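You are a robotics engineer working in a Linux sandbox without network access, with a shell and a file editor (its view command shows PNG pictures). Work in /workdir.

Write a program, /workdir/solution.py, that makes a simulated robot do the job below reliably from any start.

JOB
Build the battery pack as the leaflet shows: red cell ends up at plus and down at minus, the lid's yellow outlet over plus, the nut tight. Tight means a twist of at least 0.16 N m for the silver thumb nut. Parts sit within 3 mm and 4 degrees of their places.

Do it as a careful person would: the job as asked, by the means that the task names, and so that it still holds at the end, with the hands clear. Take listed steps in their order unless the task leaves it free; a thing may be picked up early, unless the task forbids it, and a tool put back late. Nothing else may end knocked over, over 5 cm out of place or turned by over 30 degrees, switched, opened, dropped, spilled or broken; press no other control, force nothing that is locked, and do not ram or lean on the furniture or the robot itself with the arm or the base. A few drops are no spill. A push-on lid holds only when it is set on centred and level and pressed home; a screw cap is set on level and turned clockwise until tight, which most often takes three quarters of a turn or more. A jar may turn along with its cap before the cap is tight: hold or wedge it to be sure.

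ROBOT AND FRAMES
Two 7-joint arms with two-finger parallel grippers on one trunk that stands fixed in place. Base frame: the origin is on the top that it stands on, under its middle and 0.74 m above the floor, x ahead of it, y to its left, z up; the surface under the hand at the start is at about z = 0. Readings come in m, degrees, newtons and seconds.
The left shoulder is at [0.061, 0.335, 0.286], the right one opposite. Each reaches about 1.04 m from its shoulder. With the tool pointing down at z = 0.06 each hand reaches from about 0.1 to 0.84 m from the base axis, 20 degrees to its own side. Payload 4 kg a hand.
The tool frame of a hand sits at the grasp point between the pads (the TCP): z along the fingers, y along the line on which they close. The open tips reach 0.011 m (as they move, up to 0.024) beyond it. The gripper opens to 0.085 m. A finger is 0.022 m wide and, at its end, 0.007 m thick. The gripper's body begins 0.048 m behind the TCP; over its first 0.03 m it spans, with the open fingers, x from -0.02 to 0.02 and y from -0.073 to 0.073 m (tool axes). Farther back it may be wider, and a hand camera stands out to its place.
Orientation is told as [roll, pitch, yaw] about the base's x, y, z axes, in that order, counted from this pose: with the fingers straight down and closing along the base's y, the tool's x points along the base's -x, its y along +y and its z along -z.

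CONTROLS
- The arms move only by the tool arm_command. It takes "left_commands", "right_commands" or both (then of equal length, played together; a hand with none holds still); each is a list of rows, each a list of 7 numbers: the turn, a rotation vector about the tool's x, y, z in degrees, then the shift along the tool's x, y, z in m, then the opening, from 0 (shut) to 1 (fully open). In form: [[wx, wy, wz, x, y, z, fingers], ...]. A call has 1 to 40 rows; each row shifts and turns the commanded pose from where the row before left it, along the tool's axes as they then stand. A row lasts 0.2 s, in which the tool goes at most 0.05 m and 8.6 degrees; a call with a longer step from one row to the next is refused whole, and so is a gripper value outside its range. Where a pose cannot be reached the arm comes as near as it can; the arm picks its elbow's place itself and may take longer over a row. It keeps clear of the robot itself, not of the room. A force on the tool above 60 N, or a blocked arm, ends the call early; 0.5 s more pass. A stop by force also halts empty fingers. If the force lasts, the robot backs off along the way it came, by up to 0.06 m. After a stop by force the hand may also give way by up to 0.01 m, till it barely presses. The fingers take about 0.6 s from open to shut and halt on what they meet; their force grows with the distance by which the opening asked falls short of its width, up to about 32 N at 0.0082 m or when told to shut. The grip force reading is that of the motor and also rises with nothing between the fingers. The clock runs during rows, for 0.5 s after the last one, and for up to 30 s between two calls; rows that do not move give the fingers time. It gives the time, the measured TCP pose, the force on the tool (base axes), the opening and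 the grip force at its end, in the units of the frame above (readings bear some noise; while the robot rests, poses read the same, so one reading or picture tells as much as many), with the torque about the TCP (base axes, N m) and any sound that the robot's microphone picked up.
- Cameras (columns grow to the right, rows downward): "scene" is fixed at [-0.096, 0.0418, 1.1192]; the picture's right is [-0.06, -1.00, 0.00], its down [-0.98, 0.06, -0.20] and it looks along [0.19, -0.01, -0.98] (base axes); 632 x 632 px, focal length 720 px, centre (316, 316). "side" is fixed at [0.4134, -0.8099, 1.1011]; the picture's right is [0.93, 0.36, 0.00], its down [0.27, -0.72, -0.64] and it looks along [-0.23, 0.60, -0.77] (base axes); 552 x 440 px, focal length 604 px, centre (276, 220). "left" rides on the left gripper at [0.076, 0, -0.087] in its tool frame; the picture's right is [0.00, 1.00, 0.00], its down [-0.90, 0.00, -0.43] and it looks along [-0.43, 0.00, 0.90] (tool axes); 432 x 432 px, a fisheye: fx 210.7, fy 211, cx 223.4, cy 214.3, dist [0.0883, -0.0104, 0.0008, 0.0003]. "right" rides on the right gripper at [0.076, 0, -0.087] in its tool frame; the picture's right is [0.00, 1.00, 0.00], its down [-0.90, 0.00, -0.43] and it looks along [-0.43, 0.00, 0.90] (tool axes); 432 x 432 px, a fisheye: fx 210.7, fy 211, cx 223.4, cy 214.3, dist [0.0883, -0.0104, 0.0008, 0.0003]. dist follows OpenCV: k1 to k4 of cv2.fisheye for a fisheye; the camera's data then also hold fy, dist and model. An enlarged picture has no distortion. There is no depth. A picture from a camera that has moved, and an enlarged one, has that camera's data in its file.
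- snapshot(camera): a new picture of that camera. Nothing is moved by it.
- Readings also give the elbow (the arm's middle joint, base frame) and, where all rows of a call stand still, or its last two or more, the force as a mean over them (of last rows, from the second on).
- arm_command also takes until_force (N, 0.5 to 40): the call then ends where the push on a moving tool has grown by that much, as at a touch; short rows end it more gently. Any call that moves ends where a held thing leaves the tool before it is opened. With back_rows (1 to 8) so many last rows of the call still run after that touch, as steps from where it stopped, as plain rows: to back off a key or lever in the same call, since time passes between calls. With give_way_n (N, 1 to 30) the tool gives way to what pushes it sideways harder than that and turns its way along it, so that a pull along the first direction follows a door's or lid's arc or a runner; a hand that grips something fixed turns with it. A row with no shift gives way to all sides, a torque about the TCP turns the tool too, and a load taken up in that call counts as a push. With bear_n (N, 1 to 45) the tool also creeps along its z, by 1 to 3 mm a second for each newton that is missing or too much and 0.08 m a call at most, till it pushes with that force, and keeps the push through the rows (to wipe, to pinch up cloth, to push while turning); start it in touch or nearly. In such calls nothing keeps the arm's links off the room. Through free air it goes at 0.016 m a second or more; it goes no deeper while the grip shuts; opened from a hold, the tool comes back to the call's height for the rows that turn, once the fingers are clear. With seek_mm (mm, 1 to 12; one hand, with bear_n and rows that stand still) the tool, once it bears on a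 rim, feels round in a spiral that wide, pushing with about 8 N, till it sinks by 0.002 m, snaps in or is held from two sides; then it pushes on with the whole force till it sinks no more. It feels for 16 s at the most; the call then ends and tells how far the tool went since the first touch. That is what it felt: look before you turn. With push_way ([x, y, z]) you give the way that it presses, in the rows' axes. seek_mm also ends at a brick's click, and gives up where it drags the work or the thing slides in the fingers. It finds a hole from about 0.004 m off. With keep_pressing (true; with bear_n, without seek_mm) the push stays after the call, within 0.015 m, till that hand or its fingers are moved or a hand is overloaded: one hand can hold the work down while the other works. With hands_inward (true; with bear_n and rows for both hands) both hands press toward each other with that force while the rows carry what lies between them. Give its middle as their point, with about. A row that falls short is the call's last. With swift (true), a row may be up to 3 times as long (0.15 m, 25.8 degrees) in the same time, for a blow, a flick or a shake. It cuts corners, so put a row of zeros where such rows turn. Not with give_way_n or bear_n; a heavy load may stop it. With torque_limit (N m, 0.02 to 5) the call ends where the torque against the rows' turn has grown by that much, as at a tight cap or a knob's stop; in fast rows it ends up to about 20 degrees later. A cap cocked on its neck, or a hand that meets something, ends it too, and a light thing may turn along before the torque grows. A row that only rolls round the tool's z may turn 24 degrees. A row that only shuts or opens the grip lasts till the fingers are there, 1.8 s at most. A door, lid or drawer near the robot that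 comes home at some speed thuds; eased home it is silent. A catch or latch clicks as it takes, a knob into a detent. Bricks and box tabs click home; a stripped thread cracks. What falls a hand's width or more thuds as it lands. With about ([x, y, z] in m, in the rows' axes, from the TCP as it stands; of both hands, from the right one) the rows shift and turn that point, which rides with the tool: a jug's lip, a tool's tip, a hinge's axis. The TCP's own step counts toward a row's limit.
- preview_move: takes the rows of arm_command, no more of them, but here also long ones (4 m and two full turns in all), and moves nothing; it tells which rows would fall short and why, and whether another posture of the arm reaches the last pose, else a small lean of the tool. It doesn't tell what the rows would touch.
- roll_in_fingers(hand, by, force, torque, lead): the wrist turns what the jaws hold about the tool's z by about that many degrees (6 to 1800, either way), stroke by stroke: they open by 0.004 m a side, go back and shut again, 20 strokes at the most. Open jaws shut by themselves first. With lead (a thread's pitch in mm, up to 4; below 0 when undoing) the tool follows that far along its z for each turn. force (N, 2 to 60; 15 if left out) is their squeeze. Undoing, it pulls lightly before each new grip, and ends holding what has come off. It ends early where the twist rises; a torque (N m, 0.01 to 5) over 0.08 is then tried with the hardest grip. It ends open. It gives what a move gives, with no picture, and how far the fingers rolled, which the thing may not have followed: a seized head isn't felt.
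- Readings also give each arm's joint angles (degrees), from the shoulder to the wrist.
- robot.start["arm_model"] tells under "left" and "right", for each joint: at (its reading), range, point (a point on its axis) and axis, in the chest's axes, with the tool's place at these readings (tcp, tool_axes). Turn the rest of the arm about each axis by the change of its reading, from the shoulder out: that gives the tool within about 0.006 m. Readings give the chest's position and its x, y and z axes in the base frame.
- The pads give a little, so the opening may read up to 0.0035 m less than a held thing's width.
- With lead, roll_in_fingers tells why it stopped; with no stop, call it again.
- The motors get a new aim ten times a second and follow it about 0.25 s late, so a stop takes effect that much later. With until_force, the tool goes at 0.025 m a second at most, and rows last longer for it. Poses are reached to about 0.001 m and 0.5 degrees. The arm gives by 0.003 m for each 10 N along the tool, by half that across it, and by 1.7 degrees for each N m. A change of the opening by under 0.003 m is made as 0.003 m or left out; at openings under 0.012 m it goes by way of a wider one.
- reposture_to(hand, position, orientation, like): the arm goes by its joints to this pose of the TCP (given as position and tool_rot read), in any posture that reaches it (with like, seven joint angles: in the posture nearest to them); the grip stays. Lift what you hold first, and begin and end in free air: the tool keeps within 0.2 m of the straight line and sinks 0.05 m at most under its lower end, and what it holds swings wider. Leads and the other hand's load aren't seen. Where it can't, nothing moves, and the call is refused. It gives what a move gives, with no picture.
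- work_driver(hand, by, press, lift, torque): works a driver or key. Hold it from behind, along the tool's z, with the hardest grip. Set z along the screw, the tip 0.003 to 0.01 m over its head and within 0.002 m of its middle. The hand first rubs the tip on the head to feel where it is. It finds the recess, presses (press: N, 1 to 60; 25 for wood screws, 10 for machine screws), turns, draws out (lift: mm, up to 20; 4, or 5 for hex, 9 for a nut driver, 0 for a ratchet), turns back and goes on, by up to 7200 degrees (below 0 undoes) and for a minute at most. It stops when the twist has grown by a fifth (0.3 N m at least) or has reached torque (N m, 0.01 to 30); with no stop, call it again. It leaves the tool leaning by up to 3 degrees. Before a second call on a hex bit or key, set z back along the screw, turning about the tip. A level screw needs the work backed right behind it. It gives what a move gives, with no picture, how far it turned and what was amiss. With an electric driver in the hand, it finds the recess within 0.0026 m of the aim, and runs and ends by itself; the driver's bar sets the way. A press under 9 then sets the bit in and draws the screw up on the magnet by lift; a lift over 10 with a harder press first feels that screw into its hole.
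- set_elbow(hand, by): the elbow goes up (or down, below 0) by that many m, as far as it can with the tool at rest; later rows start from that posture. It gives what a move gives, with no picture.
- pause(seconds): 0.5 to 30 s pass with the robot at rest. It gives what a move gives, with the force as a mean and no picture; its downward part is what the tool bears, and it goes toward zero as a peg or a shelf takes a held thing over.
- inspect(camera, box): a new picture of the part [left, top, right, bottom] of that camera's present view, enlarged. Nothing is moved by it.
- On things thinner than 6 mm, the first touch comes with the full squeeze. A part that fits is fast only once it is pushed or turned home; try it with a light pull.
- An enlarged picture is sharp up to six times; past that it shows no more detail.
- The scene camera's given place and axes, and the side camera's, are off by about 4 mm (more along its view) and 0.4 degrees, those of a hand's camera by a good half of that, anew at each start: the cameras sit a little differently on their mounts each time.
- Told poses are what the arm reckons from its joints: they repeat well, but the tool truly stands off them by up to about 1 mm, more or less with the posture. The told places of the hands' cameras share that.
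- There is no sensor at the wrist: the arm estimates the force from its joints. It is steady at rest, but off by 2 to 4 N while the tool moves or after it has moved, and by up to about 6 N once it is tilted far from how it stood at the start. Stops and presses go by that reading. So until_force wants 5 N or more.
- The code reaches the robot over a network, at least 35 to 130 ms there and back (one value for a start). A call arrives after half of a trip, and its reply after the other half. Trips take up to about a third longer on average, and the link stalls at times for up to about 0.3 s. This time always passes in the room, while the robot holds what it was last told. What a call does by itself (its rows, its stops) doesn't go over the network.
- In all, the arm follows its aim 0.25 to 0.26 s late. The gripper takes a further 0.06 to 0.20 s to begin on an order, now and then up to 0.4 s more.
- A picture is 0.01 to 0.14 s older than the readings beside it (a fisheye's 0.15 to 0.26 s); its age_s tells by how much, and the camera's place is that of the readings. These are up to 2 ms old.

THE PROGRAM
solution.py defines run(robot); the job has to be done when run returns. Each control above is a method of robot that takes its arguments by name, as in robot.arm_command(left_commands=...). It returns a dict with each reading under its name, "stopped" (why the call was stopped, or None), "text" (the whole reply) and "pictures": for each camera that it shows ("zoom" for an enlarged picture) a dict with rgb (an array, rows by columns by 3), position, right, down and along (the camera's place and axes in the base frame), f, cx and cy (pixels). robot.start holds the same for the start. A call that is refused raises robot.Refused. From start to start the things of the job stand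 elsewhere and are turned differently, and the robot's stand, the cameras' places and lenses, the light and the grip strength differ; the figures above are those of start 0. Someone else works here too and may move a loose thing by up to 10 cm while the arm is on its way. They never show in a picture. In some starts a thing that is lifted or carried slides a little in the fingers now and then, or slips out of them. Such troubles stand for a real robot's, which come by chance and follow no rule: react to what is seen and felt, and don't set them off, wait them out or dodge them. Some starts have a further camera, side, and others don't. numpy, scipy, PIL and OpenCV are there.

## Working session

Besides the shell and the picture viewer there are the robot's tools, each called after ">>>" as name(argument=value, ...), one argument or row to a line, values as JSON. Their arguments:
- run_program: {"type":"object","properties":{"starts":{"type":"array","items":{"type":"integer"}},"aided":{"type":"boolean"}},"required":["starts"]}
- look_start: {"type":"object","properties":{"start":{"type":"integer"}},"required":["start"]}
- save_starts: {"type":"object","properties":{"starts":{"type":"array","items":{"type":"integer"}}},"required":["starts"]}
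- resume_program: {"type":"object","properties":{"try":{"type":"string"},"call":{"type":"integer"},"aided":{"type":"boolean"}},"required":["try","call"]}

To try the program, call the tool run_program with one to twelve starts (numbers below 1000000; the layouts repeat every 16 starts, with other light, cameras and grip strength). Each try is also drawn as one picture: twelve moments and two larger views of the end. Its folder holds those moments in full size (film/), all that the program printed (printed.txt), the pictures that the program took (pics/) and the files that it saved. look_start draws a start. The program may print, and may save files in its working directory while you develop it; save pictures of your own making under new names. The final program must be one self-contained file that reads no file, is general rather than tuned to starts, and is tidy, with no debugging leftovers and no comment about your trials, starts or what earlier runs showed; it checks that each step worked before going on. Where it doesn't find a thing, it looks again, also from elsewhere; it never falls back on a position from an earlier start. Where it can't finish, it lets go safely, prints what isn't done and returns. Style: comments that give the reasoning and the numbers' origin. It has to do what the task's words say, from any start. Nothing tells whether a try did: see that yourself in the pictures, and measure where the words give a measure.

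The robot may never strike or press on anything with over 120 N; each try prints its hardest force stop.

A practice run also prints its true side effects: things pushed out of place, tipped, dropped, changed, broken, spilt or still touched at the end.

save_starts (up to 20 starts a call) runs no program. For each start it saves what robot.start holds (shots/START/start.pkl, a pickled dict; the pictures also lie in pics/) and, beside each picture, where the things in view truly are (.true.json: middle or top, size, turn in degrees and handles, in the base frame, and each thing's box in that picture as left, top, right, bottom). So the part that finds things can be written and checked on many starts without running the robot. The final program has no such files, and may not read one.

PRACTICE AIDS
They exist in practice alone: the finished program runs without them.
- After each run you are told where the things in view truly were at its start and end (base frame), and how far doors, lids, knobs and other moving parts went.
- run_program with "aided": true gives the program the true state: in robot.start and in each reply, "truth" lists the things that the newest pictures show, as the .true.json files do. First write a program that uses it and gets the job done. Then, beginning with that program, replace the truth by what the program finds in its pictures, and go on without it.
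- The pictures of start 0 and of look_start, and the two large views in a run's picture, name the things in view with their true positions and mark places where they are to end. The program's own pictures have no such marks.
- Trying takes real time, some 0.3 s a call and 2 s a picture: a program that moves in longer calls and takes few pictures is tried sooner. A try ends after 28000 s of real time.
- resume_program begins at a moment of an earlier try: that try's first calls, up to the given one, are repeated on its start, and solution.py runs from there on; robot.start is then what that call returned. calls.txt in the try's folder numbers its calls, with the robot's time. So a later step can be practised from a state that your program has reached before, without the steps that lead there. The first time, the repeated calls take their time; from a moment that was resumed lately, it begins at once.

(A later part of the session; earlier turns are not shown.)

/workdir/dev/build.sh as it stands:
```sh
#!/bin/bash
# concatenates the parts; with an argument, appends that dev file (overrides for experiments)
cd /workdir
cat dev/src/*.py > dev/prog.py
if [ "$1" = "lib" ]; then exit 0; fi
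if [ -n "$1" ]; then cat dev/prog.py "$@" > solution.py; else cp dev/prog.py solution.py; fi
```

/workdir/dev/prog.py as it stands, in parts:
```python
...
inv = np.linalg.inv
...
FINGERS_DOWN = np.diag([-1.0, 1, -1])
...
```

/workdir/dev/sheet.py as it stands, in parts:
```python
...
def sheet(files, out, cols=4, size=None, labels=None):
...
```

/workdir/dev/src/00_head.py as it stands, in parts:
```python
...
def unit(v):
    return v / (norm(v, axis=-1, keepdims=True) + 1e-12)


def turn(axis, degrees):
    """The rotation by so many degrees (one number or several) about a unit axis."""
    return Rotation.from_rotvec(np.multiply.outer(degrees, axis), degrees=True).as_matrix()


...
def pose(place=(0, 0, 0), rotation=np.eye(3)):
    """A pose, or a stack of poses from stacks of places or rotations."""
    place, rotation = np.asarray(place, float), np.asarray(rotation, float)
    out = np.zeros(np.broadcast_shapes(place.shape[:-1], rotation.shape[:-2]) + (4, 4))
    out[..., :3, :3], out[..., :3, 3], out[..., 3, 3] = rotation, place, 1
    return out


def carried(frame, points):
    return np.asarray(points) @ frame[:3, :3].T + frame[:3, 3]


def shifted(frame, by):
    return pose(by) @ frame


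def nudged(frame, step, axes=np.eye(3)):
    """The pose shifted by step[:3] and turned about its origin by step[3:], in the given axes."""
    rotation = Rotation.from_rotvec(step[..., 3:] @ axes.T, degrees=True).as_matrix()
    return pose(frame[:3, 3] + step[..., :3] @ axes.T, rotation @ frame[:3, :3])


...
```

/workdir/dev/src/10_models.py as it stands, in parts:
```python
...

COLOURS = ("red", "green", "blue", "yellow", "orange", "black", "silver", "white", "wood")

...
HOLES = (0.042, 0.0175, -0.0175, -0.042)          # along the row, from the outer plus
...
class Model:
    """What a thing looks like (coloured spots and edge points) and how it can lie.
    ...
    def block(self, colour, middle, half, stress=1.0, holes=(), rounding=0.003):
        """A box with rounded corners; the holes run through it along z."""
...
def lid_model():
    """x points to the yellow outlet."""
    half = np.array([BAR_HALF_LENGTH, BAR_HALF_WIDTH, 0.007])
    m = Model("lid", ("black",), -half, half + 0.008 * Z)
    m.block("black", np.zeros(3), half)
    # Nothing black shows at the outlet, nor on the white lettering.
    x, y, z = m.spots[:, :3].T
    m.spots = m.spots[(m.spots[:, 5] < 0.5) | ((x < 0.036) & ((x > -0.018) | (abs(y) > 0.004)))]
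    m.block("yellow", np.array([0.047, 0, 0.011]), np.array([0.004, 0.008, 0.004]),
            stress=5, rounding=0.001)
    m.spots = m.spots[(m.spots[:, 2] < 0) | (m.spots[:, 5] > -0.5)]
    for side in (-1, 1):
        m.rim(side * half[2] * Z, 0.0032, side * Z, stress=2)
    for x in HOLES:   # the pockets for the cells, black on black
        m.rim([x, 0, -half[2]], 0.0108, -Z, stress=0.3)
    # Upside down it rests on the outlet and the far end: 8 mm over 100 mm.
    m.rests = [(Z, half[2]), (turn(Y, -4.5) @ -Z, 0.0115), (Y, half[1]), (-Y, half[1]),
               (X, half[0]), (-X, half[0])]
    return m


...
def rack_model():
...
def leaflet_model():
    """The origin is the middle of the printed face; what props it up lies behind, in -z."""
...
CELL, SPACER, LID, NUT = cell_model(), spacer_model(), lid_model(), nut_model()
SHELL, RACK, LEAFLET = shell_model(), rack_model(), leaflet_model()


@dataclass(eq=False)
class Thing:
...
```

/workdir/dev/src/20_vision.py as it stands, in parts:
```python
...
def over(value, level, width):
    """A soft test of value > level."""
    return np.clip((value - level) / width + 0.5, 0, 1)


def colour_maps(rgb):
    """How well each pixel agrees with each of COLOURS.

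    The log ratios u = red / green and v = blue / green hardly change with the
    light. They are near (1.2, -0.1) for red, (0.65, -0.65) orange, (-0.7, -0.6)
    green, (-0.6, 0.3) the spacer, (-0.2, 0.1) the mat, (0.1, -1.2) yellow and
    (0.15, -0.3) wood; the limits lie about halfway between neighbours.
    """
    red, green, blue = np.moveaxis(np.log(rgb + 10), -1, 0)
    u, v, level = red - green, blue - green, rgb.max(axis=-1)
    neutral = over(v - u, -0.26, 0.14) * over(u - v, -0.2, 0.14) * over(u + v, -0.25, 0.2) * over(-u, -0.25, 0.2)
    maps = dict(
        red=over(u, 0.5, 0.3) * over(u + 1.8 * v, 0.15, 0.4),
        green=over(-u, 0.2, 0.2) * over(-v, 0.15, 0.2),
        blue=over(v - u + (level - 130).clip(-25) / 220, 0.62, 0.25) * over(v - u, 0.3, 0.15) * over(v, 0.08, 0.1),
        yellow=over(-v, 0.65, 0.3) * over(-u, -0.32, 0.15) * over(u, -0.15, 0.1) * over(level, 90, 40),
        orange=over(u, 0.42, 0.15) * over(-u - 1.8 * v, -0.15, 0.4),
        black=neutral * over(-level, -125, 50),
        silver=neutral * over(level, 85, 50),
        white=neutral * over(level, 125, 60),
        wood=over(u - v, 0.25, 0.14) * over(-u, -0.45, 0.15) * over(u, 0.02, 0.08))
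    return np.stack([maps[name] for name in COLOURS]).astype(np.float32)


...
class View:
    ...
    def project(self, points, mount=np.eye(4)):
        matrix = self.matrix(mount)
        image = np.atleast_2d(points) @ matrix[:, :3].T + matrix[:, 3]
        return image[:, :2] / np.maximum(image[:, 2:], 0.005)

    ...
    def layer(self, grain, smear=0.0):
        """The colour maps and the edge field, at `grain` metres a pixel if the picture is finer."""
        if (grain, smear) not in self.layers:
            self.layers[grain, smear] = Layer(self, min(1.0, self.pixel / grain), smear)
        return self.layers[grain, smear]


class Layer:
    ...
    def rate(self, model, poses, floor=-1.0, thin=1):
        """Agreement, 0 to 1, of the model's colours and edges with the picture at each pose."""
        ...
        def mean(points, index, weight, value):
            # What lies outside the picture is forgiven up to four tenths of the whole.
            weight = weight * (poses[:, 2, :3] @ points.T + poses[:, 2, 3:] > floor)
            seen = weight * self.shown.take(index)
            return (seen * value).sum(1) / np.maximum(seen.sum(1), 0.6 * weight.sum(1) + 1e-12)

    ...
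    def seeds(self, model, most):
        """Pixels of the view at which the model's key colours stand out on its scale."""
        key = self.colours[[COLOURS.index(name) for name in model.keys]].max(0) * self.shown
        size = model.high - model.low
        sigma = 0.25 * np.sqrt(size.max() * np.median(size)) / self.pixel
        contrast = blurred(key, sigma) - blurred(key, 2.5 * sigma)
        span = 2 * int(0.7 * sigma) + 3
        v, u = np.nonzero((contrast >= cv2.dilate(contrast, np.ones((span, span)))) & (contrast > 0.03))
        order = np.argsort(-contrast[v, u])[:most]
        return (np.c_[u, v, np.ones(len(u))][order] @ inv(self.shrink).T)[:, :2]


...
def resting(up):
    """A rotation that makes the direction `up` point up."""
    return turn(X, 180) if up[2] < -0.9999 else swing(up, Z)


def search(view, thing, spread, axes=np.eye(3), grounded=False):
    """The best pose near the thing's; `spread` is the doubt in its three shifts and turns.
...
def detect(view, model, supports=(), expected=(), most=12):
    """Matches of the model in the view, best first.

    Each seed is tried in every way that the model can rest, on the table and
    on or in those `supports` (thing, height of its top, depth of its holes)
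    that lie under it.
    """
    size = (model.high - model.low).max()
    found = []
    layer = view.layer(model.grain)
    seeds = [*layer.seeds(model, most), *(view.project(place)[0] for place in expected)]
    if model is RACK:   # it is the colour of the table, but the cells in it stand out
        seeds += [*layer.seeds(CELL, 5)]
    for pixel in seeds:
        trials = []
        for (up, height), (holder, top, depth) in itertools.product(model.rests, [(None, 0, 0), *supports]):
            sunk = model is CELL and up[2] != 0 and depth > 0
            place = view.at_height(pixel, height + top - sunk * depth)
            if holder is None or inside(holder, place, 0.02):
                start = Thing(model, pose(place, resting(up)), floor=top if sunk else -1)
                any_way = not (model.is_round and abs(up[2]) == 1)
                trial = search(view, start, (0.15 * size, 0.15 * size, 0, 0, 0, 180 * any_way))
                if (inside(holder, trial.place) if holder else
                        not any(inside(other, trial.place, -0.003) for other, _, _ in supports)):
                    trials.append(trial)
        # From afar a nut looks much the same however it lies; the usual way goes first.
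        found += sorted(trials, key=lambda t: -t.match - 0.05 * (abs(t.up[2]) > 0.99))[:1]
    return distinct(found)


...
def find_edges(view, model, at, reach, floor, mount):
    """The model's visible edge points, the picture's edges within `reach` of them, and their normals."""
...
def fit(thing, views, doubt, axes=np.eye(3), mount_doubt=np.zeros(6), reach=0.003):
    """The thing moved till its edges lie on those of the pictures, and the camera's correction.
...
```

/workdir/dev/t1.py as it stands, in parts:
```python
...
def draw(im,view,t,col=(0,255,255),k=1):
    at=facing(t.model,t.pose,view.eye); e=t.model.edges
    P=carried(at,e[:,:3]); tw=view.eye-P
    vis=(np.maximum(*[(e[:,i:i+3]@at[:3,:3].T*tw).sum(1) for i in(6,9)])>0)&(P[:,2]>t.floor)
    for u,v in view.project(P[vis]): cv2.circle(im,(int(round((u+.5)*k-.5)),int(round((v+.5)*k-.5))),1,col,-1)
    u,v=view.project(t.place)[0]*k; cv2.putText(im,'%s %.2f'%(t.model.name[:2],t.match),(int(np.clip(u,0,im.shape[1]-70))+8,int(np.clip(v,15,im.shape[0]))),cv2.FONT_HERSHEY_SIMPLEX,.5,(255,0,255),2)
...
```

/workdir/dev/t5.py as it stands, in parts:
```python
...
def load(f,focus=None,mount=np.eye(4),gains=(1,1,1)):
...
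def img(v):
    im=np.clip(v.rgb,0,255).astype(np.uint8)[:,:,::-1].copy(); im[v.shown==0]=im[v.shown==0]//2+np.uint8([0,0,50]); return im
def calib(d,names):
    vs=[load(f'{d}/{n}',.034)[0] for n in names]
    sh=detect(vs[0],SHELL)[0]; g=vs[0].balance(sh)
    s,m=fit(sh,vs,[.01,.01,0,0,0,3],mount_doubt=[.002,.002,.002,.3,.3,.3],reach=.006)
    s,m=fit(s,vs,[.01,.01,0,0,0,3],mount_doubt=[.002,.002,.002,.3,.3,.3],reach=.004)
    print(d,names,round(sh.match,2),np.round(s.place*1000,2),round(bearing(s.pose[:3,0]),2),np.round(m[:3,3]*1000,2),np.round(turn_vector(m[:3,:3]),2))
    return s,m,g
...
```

View /workdir/view/a.png

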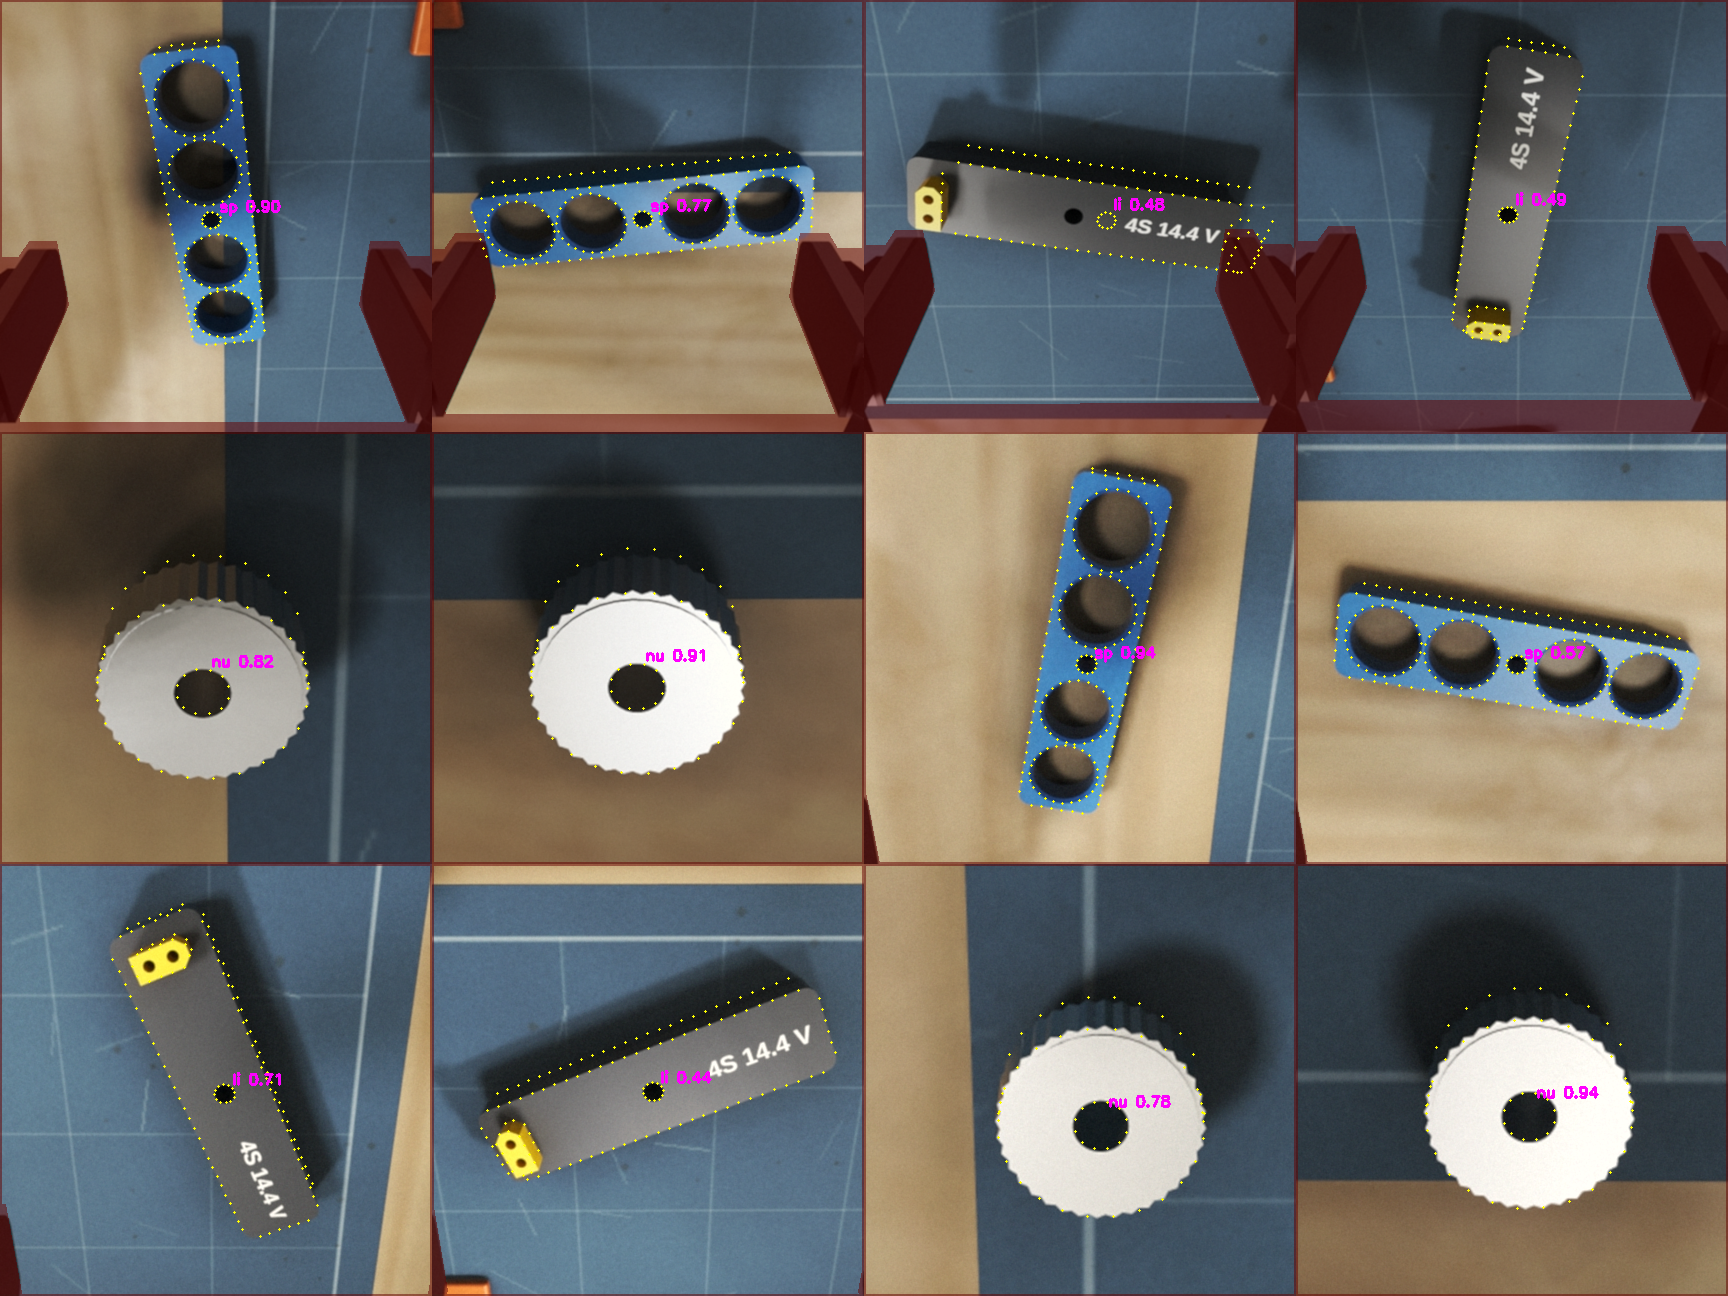

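```bash
cd /workdir; python3 - <<'E'
p='dev/src/20_vision.py'; s=open(p).read()
s=s.replace("""        black=neutral * over(-level, -125, 50),
""","""        black=over(-level, -90, 50),
        grey=neutral * over(-level, -175, 50),   # the black lid, also in glare
""")
s=s.replace("""            # What lies outside the picture is forgiven up to four tenths of the whole.
""","""            # What is hidden is mostly forgiven, up to about half of the whole.
""").replace("""            return (seen * value).sum(1) / np.maximum(seen.sum(1), 0.6 * weight.sum(1) + 1e-12)""","""            whole = weight.sum(1) + 1e-12
            return (seen * value).sum(1) / np.maximum(0.75 * seen.sum(1) + 0.25 * whole, 0.65 * whole)""")
s=s.replace("""        key = self.colours[[COLOURS.index(name) for name in model.keys]].max(0) * self.shown
""","""        key = self.colours[[COLOURS.index(name) for name in model.keys]].max(0) * self.shown
""")
s=s.replace("""        seeds += [*layer.seeds(CELL, 5)]
""","""        seeds += [*layer.seeds(CELL, 5)]
    if model is LID:    # shadows are as dark, but its outlet stands out
        seeds += [*layer.seeds(OUTLET, 2)]
""")
open(p,'w').write(s)
p='dev/src/10_models.py'; s=open(p).read()
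s=s.replace('"orange", "black", "silver"','"orange", "black", "grey", "silver"').replace('Model("lid", ("black",)','Model("lid", ("grey",)').replace('m.block("black", np.zeros(3), half)','m.block("grey", np.zeros(3), half)').replace("Nothing black shows","Nothing dark shows")
s=s.replace("""rack_model(), leaflet_model()
""","""rack_model(), leaflet_model()
OUTLET = Model("outlet", ("yellow",), (0, 0, 0), (0.008, 0.016, 0.008))
""")
open(p,'w').write(s)
E
dev/build.sh lib; python3 dev/t5.py | grep lid; cat > dev/t6.py <<'E'
from t5 import *
d='runs/007_start5'
s,m,g=calib(d,['shell00','shell01','shell02']); ims=[]
if s.pose[1,0]<0: s.pose=s.pose@pose(rotation=turn(Z,180))
for name,mod,dz,up in[('cellin0',CELL,.027,1),('cellin1',CELL,.027,-1),('cellin2',CELL,.027,1),('spacerin',SPACER,.02,1),('lidin',LID,.0185,1),('nutin',NUT,.0185,1)]:
    v,tool,T=load(f'{d}/{name}',[],m,g); R=tool[:3,:3]
    guess=Thing(mod,tool@pose([0,0,dz],FINGERS_DOWN@turn(Z,180)@(np.eye(3) if up>0 else turn(X,180))))
    for off in([0,0,0,0,0,0],[.003,0,-.003,0,4,0]):
        gs=Thing(mod,nudged(guess.pose,np.array(off,float),R))
        f=search(v,gs,[.003,0,.003,0,4,0],R); t,_=fit(f,[v],[.002,.0003,.002,.4,3,.4],R,reach=.002)
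        def show(t): L=inv(tool)@t.pose; return str(np.round(L[:3,3]*1000,2))+' ry %.1f rx %.1f'%(np.degrees(np.arcsin(-L[0,2]*up)),np.degrees(np.arcsin(L[1,2]*up)))
        print(name,round(f.match,2),show(f),'|',show(t))
    im=img(v); draw(im,v,t); ims.append(im)
for name,mod,z in[('spacerplaced',SPACER,.0615),('lidplaced',LID,.079),('end',NUT,.0965),('end',LID,.079)]:
    v,tool,T=load(f'{d}/{name}',z,m,g)
    t,_=fit(Thing(mod,shifted(s.pose,(z-.034)*Z)),[v],[.0003,.0003,.003,0,1,1],reach=.003); t.match=v.layer(.001).rate(mod,t.pose[None])[0]
    print(name,round(t.match,2),np.round(t.place*1000,2),np.round(t.up,3)); im=img(v); draw(im,v,t); ims.append(im)
v,tool,T=load(f'{d}/spacerplaced',.06,m,g); im=img(v)
for k,x in enumerate(HOLES):
    for up in(1,-1):
        t,_=fit(Thing(CELL,s.pose@pose([x,0,.009],resting(up*Z)),floor=.067),[v],[.0003,.0003,.003,0,0,0]); t.match=v.layer(.001).rate(CELL,t.pose[None],t.floor)[0]; print(k,up,round(t.match,2),np.round(t.place*1000,1))
for k in(0,1):
    v,tool,T=load(f'{d}/cellon{k}',.05,m,g); r=detect(v,CELL); print([(round(float(t.match),2),np.round(t.up),np.round(t.place*1000,1)) for t in r]); im=img(v); draw(im,v,r[0]); ims.append(im)
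sheet(ims,'view/a.png',4)
E
python3 dev/t6.py
```

```text
lid 90 [0.58] [0. 0. 1.] [ 370.  -142.4    7. ] [ 369.94 -142.51    7.07] 170.55
lid 180 [0.6] [0. 0. 1.] [ 368.8 -142.1    7. ] [ 369.79 -142.59    7.1 ] 170.6
lid 270 [0.75] [0. 0. 1.] [ 369.2 -142.6    7. ] [ 369.79 -142.68    6.91] 170.63
lid 90 [0.71] [0. 0. 1.] [ 413.8 -224.8    7. ] [ 413.62 -224.43    7.13] 112.09
lid 180 [0.67] [0. 0. 1.] [ 413.7 -224.8    7. ] [ 413.58 -224.71    7.11] 112.19
lid 270 [0.61] [0. 0. 1.] [ 413.4 -223.9    7. ] [ 413.63 -224.77    7.03] 112.09
runs/007_start5 ['shell00', 'shell01', 'shell02'] 0.69 [299.27 -79.89  34.  ] 90.23 [-0.72 -1.94 -2.67] [0.01 0.05 0.05]
cellin0 0.62 [ 2.96  0.   26.66] ry 3.9 rx -0.0 | [ 5.26  0.48 23.53] ry 3.3 rx 0.3
cellin0 0.62 [ 2.91  0.   26.72] ry 4.0 rx -0.0 | [ 5.26  0.48 23.53] ry 3.3 rx 0.3
cellin1 0.44 [-4.76 -0.   30.63] ry -0.8 rx -0.0 | [-0.84  0.19 27.21] ry -1.3 rx 0.3
cellin1 0.44 [-4.83 -0.   30.73] ry -0.8 rx -0.0 | [-0.88  0.18 27.23] ry -1.3 rx 0.3
cellin2 0.48 [ 0.95  0.   27.57] ry 2.0 rx 0.0 | [ 0.78  0.23 26.3 ] ry -0.2 rx -0.2
cellin2 0.48 [ 1.04  0.   27.48] ry 1.8 rx 0.0 | [ 0.81  0.23 26.27] ry -0.2 rx -0.2
spacerin 0.69 [-1.62  0.   21.78] ry -0.5 rx -0.0 | [-0.43  0.34 20.16] ry 0.2 rx 0.1
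spacerin 0.69 [-1.61  0.   21.76] ry -0.5 rx -0.0 | [-0.42  0.34 20.14] ry 0.2 rx 0.1
lidin 0.64 [-1.94  0.   19.1 ] ry 0.5 rx -0.0 | [-0.92  0.13 17.72] ry 0.4 rx 0.0
lidin 0.64 [-2.09  0.   19.11] ry 0.3 rx -0.0 | [-0.92  0.13 17.72] ry 0.4 rx 0.0
nutin 0.86 [-4.39  0.   22.8 ] ry -9.3 rx 0.0 | [-3.27  0.26 22.4 ] ry -4.6 rx 0.0
nutin 0.84 [-1.61  0.   20.16] ry -4.0 rx 0.0 | [-2.18  0.35 21.19] ry -3.1 rx 0.1
spacerplaced 0.47 [299.4  -80.01  61.62] [0. 0. 1.]
lidplaced 0.73 [298.9  -80.23  79.  ] [ 0.    -0.004  1.   ]
end 0.93 [299.19 -80.03  99.72] [-0.014  0.     1.   ]
end 0.57 [298.8  -80.07  79.43] [0.    0.002 1.   ]
0 1 0.93 [299.3 -37.3  46.5]
0 -1 0.02 [299.3 -37.2  46.9]
1 1 0.0 [299.2 -62.3  43.9]
1 -1 0.76 [299.1 -62.5  43.8]
2 1 0.53 [299.5 -97.2  43.1]
2 -1 0.02 [299.5 -97.1  43.3]
3 1 0.05 [ 299.5 -121.9   42.2]
3 -1 0.0 [ 298.9 -121.9   40.6]
[(0.86, array([0., 0., 1.]), array([279.3, 223.2,  35. ])), (0.32, array([0., 0., 1.]), array([311.1, 167.7,  35. ]))]
[(0.46, array([ 0.,  0., -1.]), array([374.6,  67.9,  35. ]))]
```

View /workdir/view/a.png

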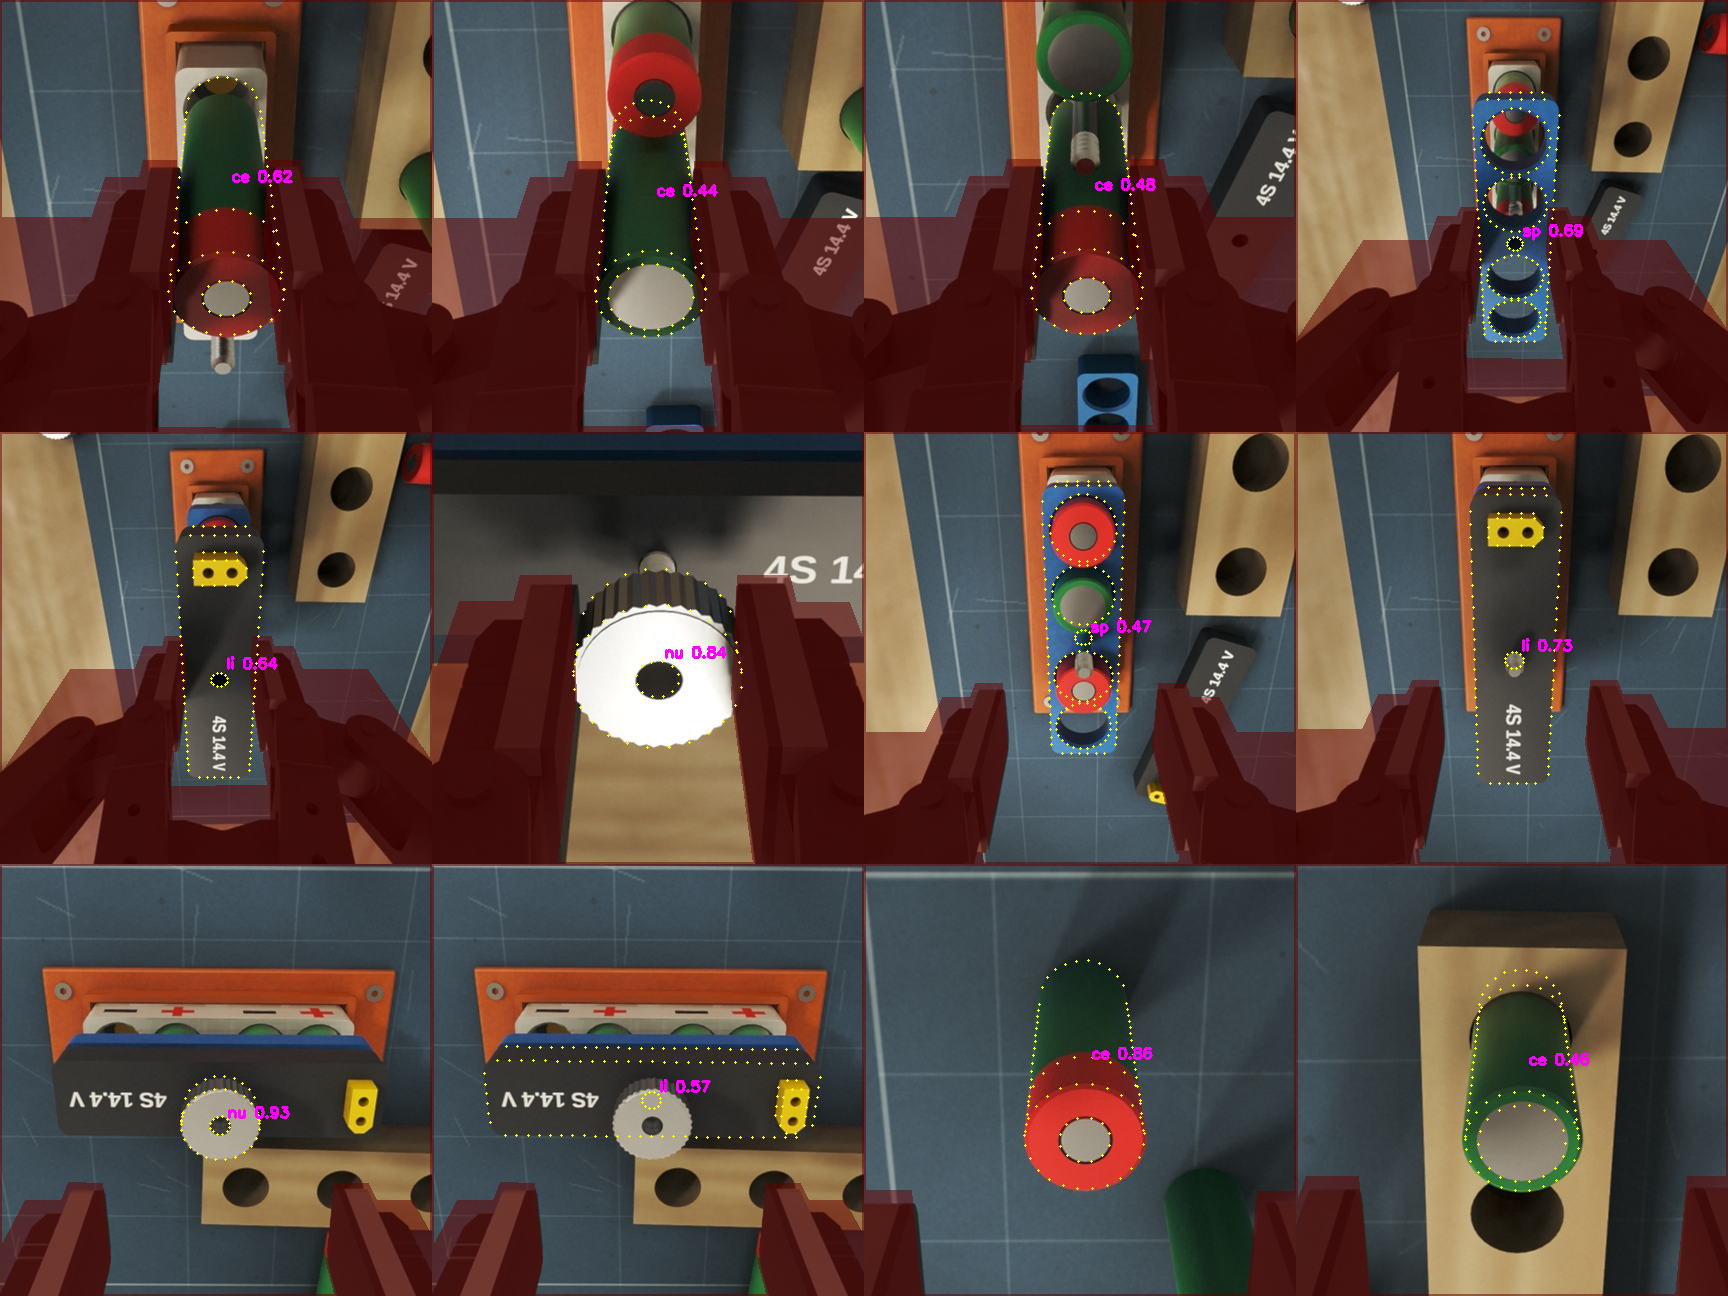

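```bash
cd /workdir; cat > dev/t7.py <<'E'
from t5 import *
def rings(v,t,groups):
    t,_=fit(t,[v],[.003,.003,0,0,0,0],reach=.002)
    P,px,ac=find_edges(v,t.model,t.pose,.001,t.floor,np.eye(4))
    out=unit(P*[1,1,0]); a=v.project(carried(t.pose,P)); b=(v.project(carried(t.pose,P+1e-3*out))-a); c=(v.project(carried(t.pose,P+1e-3*Z))-a)
    e=((px-a)*ac).sum(1); key=np.round(np.c_[np.hypot(P[:,0],P[:,1]),P[:,2]]*1000,1)
    s=''
    for k in np.unique(key,axis=0):
        m=(key==k).all(1)
        if m.sum()<6: continue
        A=np.c_[(b*ac).sum(1),(c*ac).sum(1)][m]
        r=least_squares(lambda x:np.r_[A@x-e[m],x[1]*.05],[0,0],loss='soft_l1',f_scale=.3).x
        s+=' (r%.1f z%.1f n%d: dr %.2f dz %.2f)'%(*k,m.sum(),*r)
    m=abs(P[:,0])<1e-6
    if m.sum()>3: s+=' sil %.2f'%np.median(e[m]/(b*ac).sum(1)[m])
    print(t.model.name,s)
d='runs/007_start5'
s,m,g=calib(d,['shell00','shell01','shell02'])
for k in range(4):
    v,tool,T=load(f'{d}/cellon{k}',.05,m,g); t=detect(v,CELL)[0]
    if t.up[2]<0: t=search(v,Thing(CELL,shifted(t.pose,.006*Z),floor=.03),[.003,.003,0,0,0,0]); print(t.match)
    rings(v,t,0)
for d in('runs/005_start7','runs/005_start13'):
    s,m,g=calib(d,['shell%02d'%k for k in range(15)])
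    for a in(90,180,270):
        v,tool,T=load(f'{d}/nut{a}',.01,m,g); rings(v,detect(v,NUT)[0],0)
E
python3 dev/t7.py
```

```text
runs/007_start5 ['shell00', 'shell01', 'shell02'] 0.69 [299.27 -79.89  34.  ] 90.23 [-0.72 -1.94 -2.67] [0.01 0.05 0.05]
cell  (r4.4 z35.0 n12: dr -0.15 dz 0.48) (r10.4 z-34.3 n10: dr 0.03 dz -0.81) (r10.4 z34.3 n24: dr 0.22 dz 0.57) (r10.5 z23.0 n8: dr 0.05 dz -1.90) sil -0.02
0.7415791614434356
cell  (r8.0 z-35.0 n18: dr -0.01 dz -0.03) (r10.4 z-34.3 n24: dr 0.20 dz -0.04) sil 0.10
cell  (r4.4 z35.0 n12: dr -0.15 dz 0.45) (r10.4 z-34.3 n10: dr 0.09 dz -0.34) (r10.4 z34.3 n24: dr 0.22 dz 0.54) (r10.5 z23.0 n8: dr 0.05 dz -1.88) sil -0.02
0.6922972898931905
cell  (r8.0 z-35.0 n18: dr -0.03 dz -0.03) (r10.4 z-34.3 n24: dr 0.19 dz -0.18) sil 0.06
runs/005_start7 ['shell00', 'shell01', 'shell02', 'shell03', 'shell04', 'shell05', 'shell06', 'shell07', 'shell08', 'shell09', 'shell10', 'shell11', 'shell12', 'shell13', 'shell14'] 0.81 [298.87  19.47  34.  ] 90.07 [ 2.81 -2.05 -4.01] [-0.21 -0.19  0.09]
nut  (r3.1 z5.5 n12: dr 0.15 dz 0.34) (r12.3 z-5.5 n7: dr -0.43 dz 1.00) (r12.3 z5.5 n24: dr -0.01 dz -0.13) sil -0.07
nut  (r3.1 z5.5 n12: dr 0.12 dz 0.33) (r12.3 z-5.5 n10: dr -0.05 dz 1.85) (r12.3 z5.5 n24: dr -0.00 dz -0.17) sil -0.06
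nut  (r3.1 z5.5 n12: dr 0.17 dz 0.30) (r12.3 z-5.5 n10: dr -0.37 dz 0.88) (r12.3 z5.5 n24: dr -0.04 dz -0.20) sil 0.01
runs/005_start13 ['shell00', 'shell01', 'shell02', 'shell03', 'shell04', 'shell05', 'shell06', 'shell07', 'shell08', 'shell09', 'shell10', 'shell11', 'shell12', 'shell13', 'shell14'] 0.83 [299.1  -79.94  34.  ] 89.96 [-0.57 -1.85 -0.87] [-0.01 -0.17 -0.08]
nut  (r3.1 z5.5 n12: dr 0.12 dz 0.18) (r12.3 z-5.5 n10: dr -0.02 dz 1.48) (r12.3 z5.5 n24: dr 0.06 dz -0.33) sil 0.16
nut  (r3.1 z5.5 n12: dr 0.11 dz 0.16) (r12.3 z-5.5 n10: dr -0.31 dz 0.56) (r12.3 z5.5 n24: dr 0.07 dz -0.38) sil 0.14
nut  (r3.1 z5.5 n12: dr 0.15 dz 0.32) (r12.3 z-5.5 n9: dr 0.03 dz 1.56) (r12.3 z5.5 n24: dr 0.06 dz -0.19) sil 0.24
```

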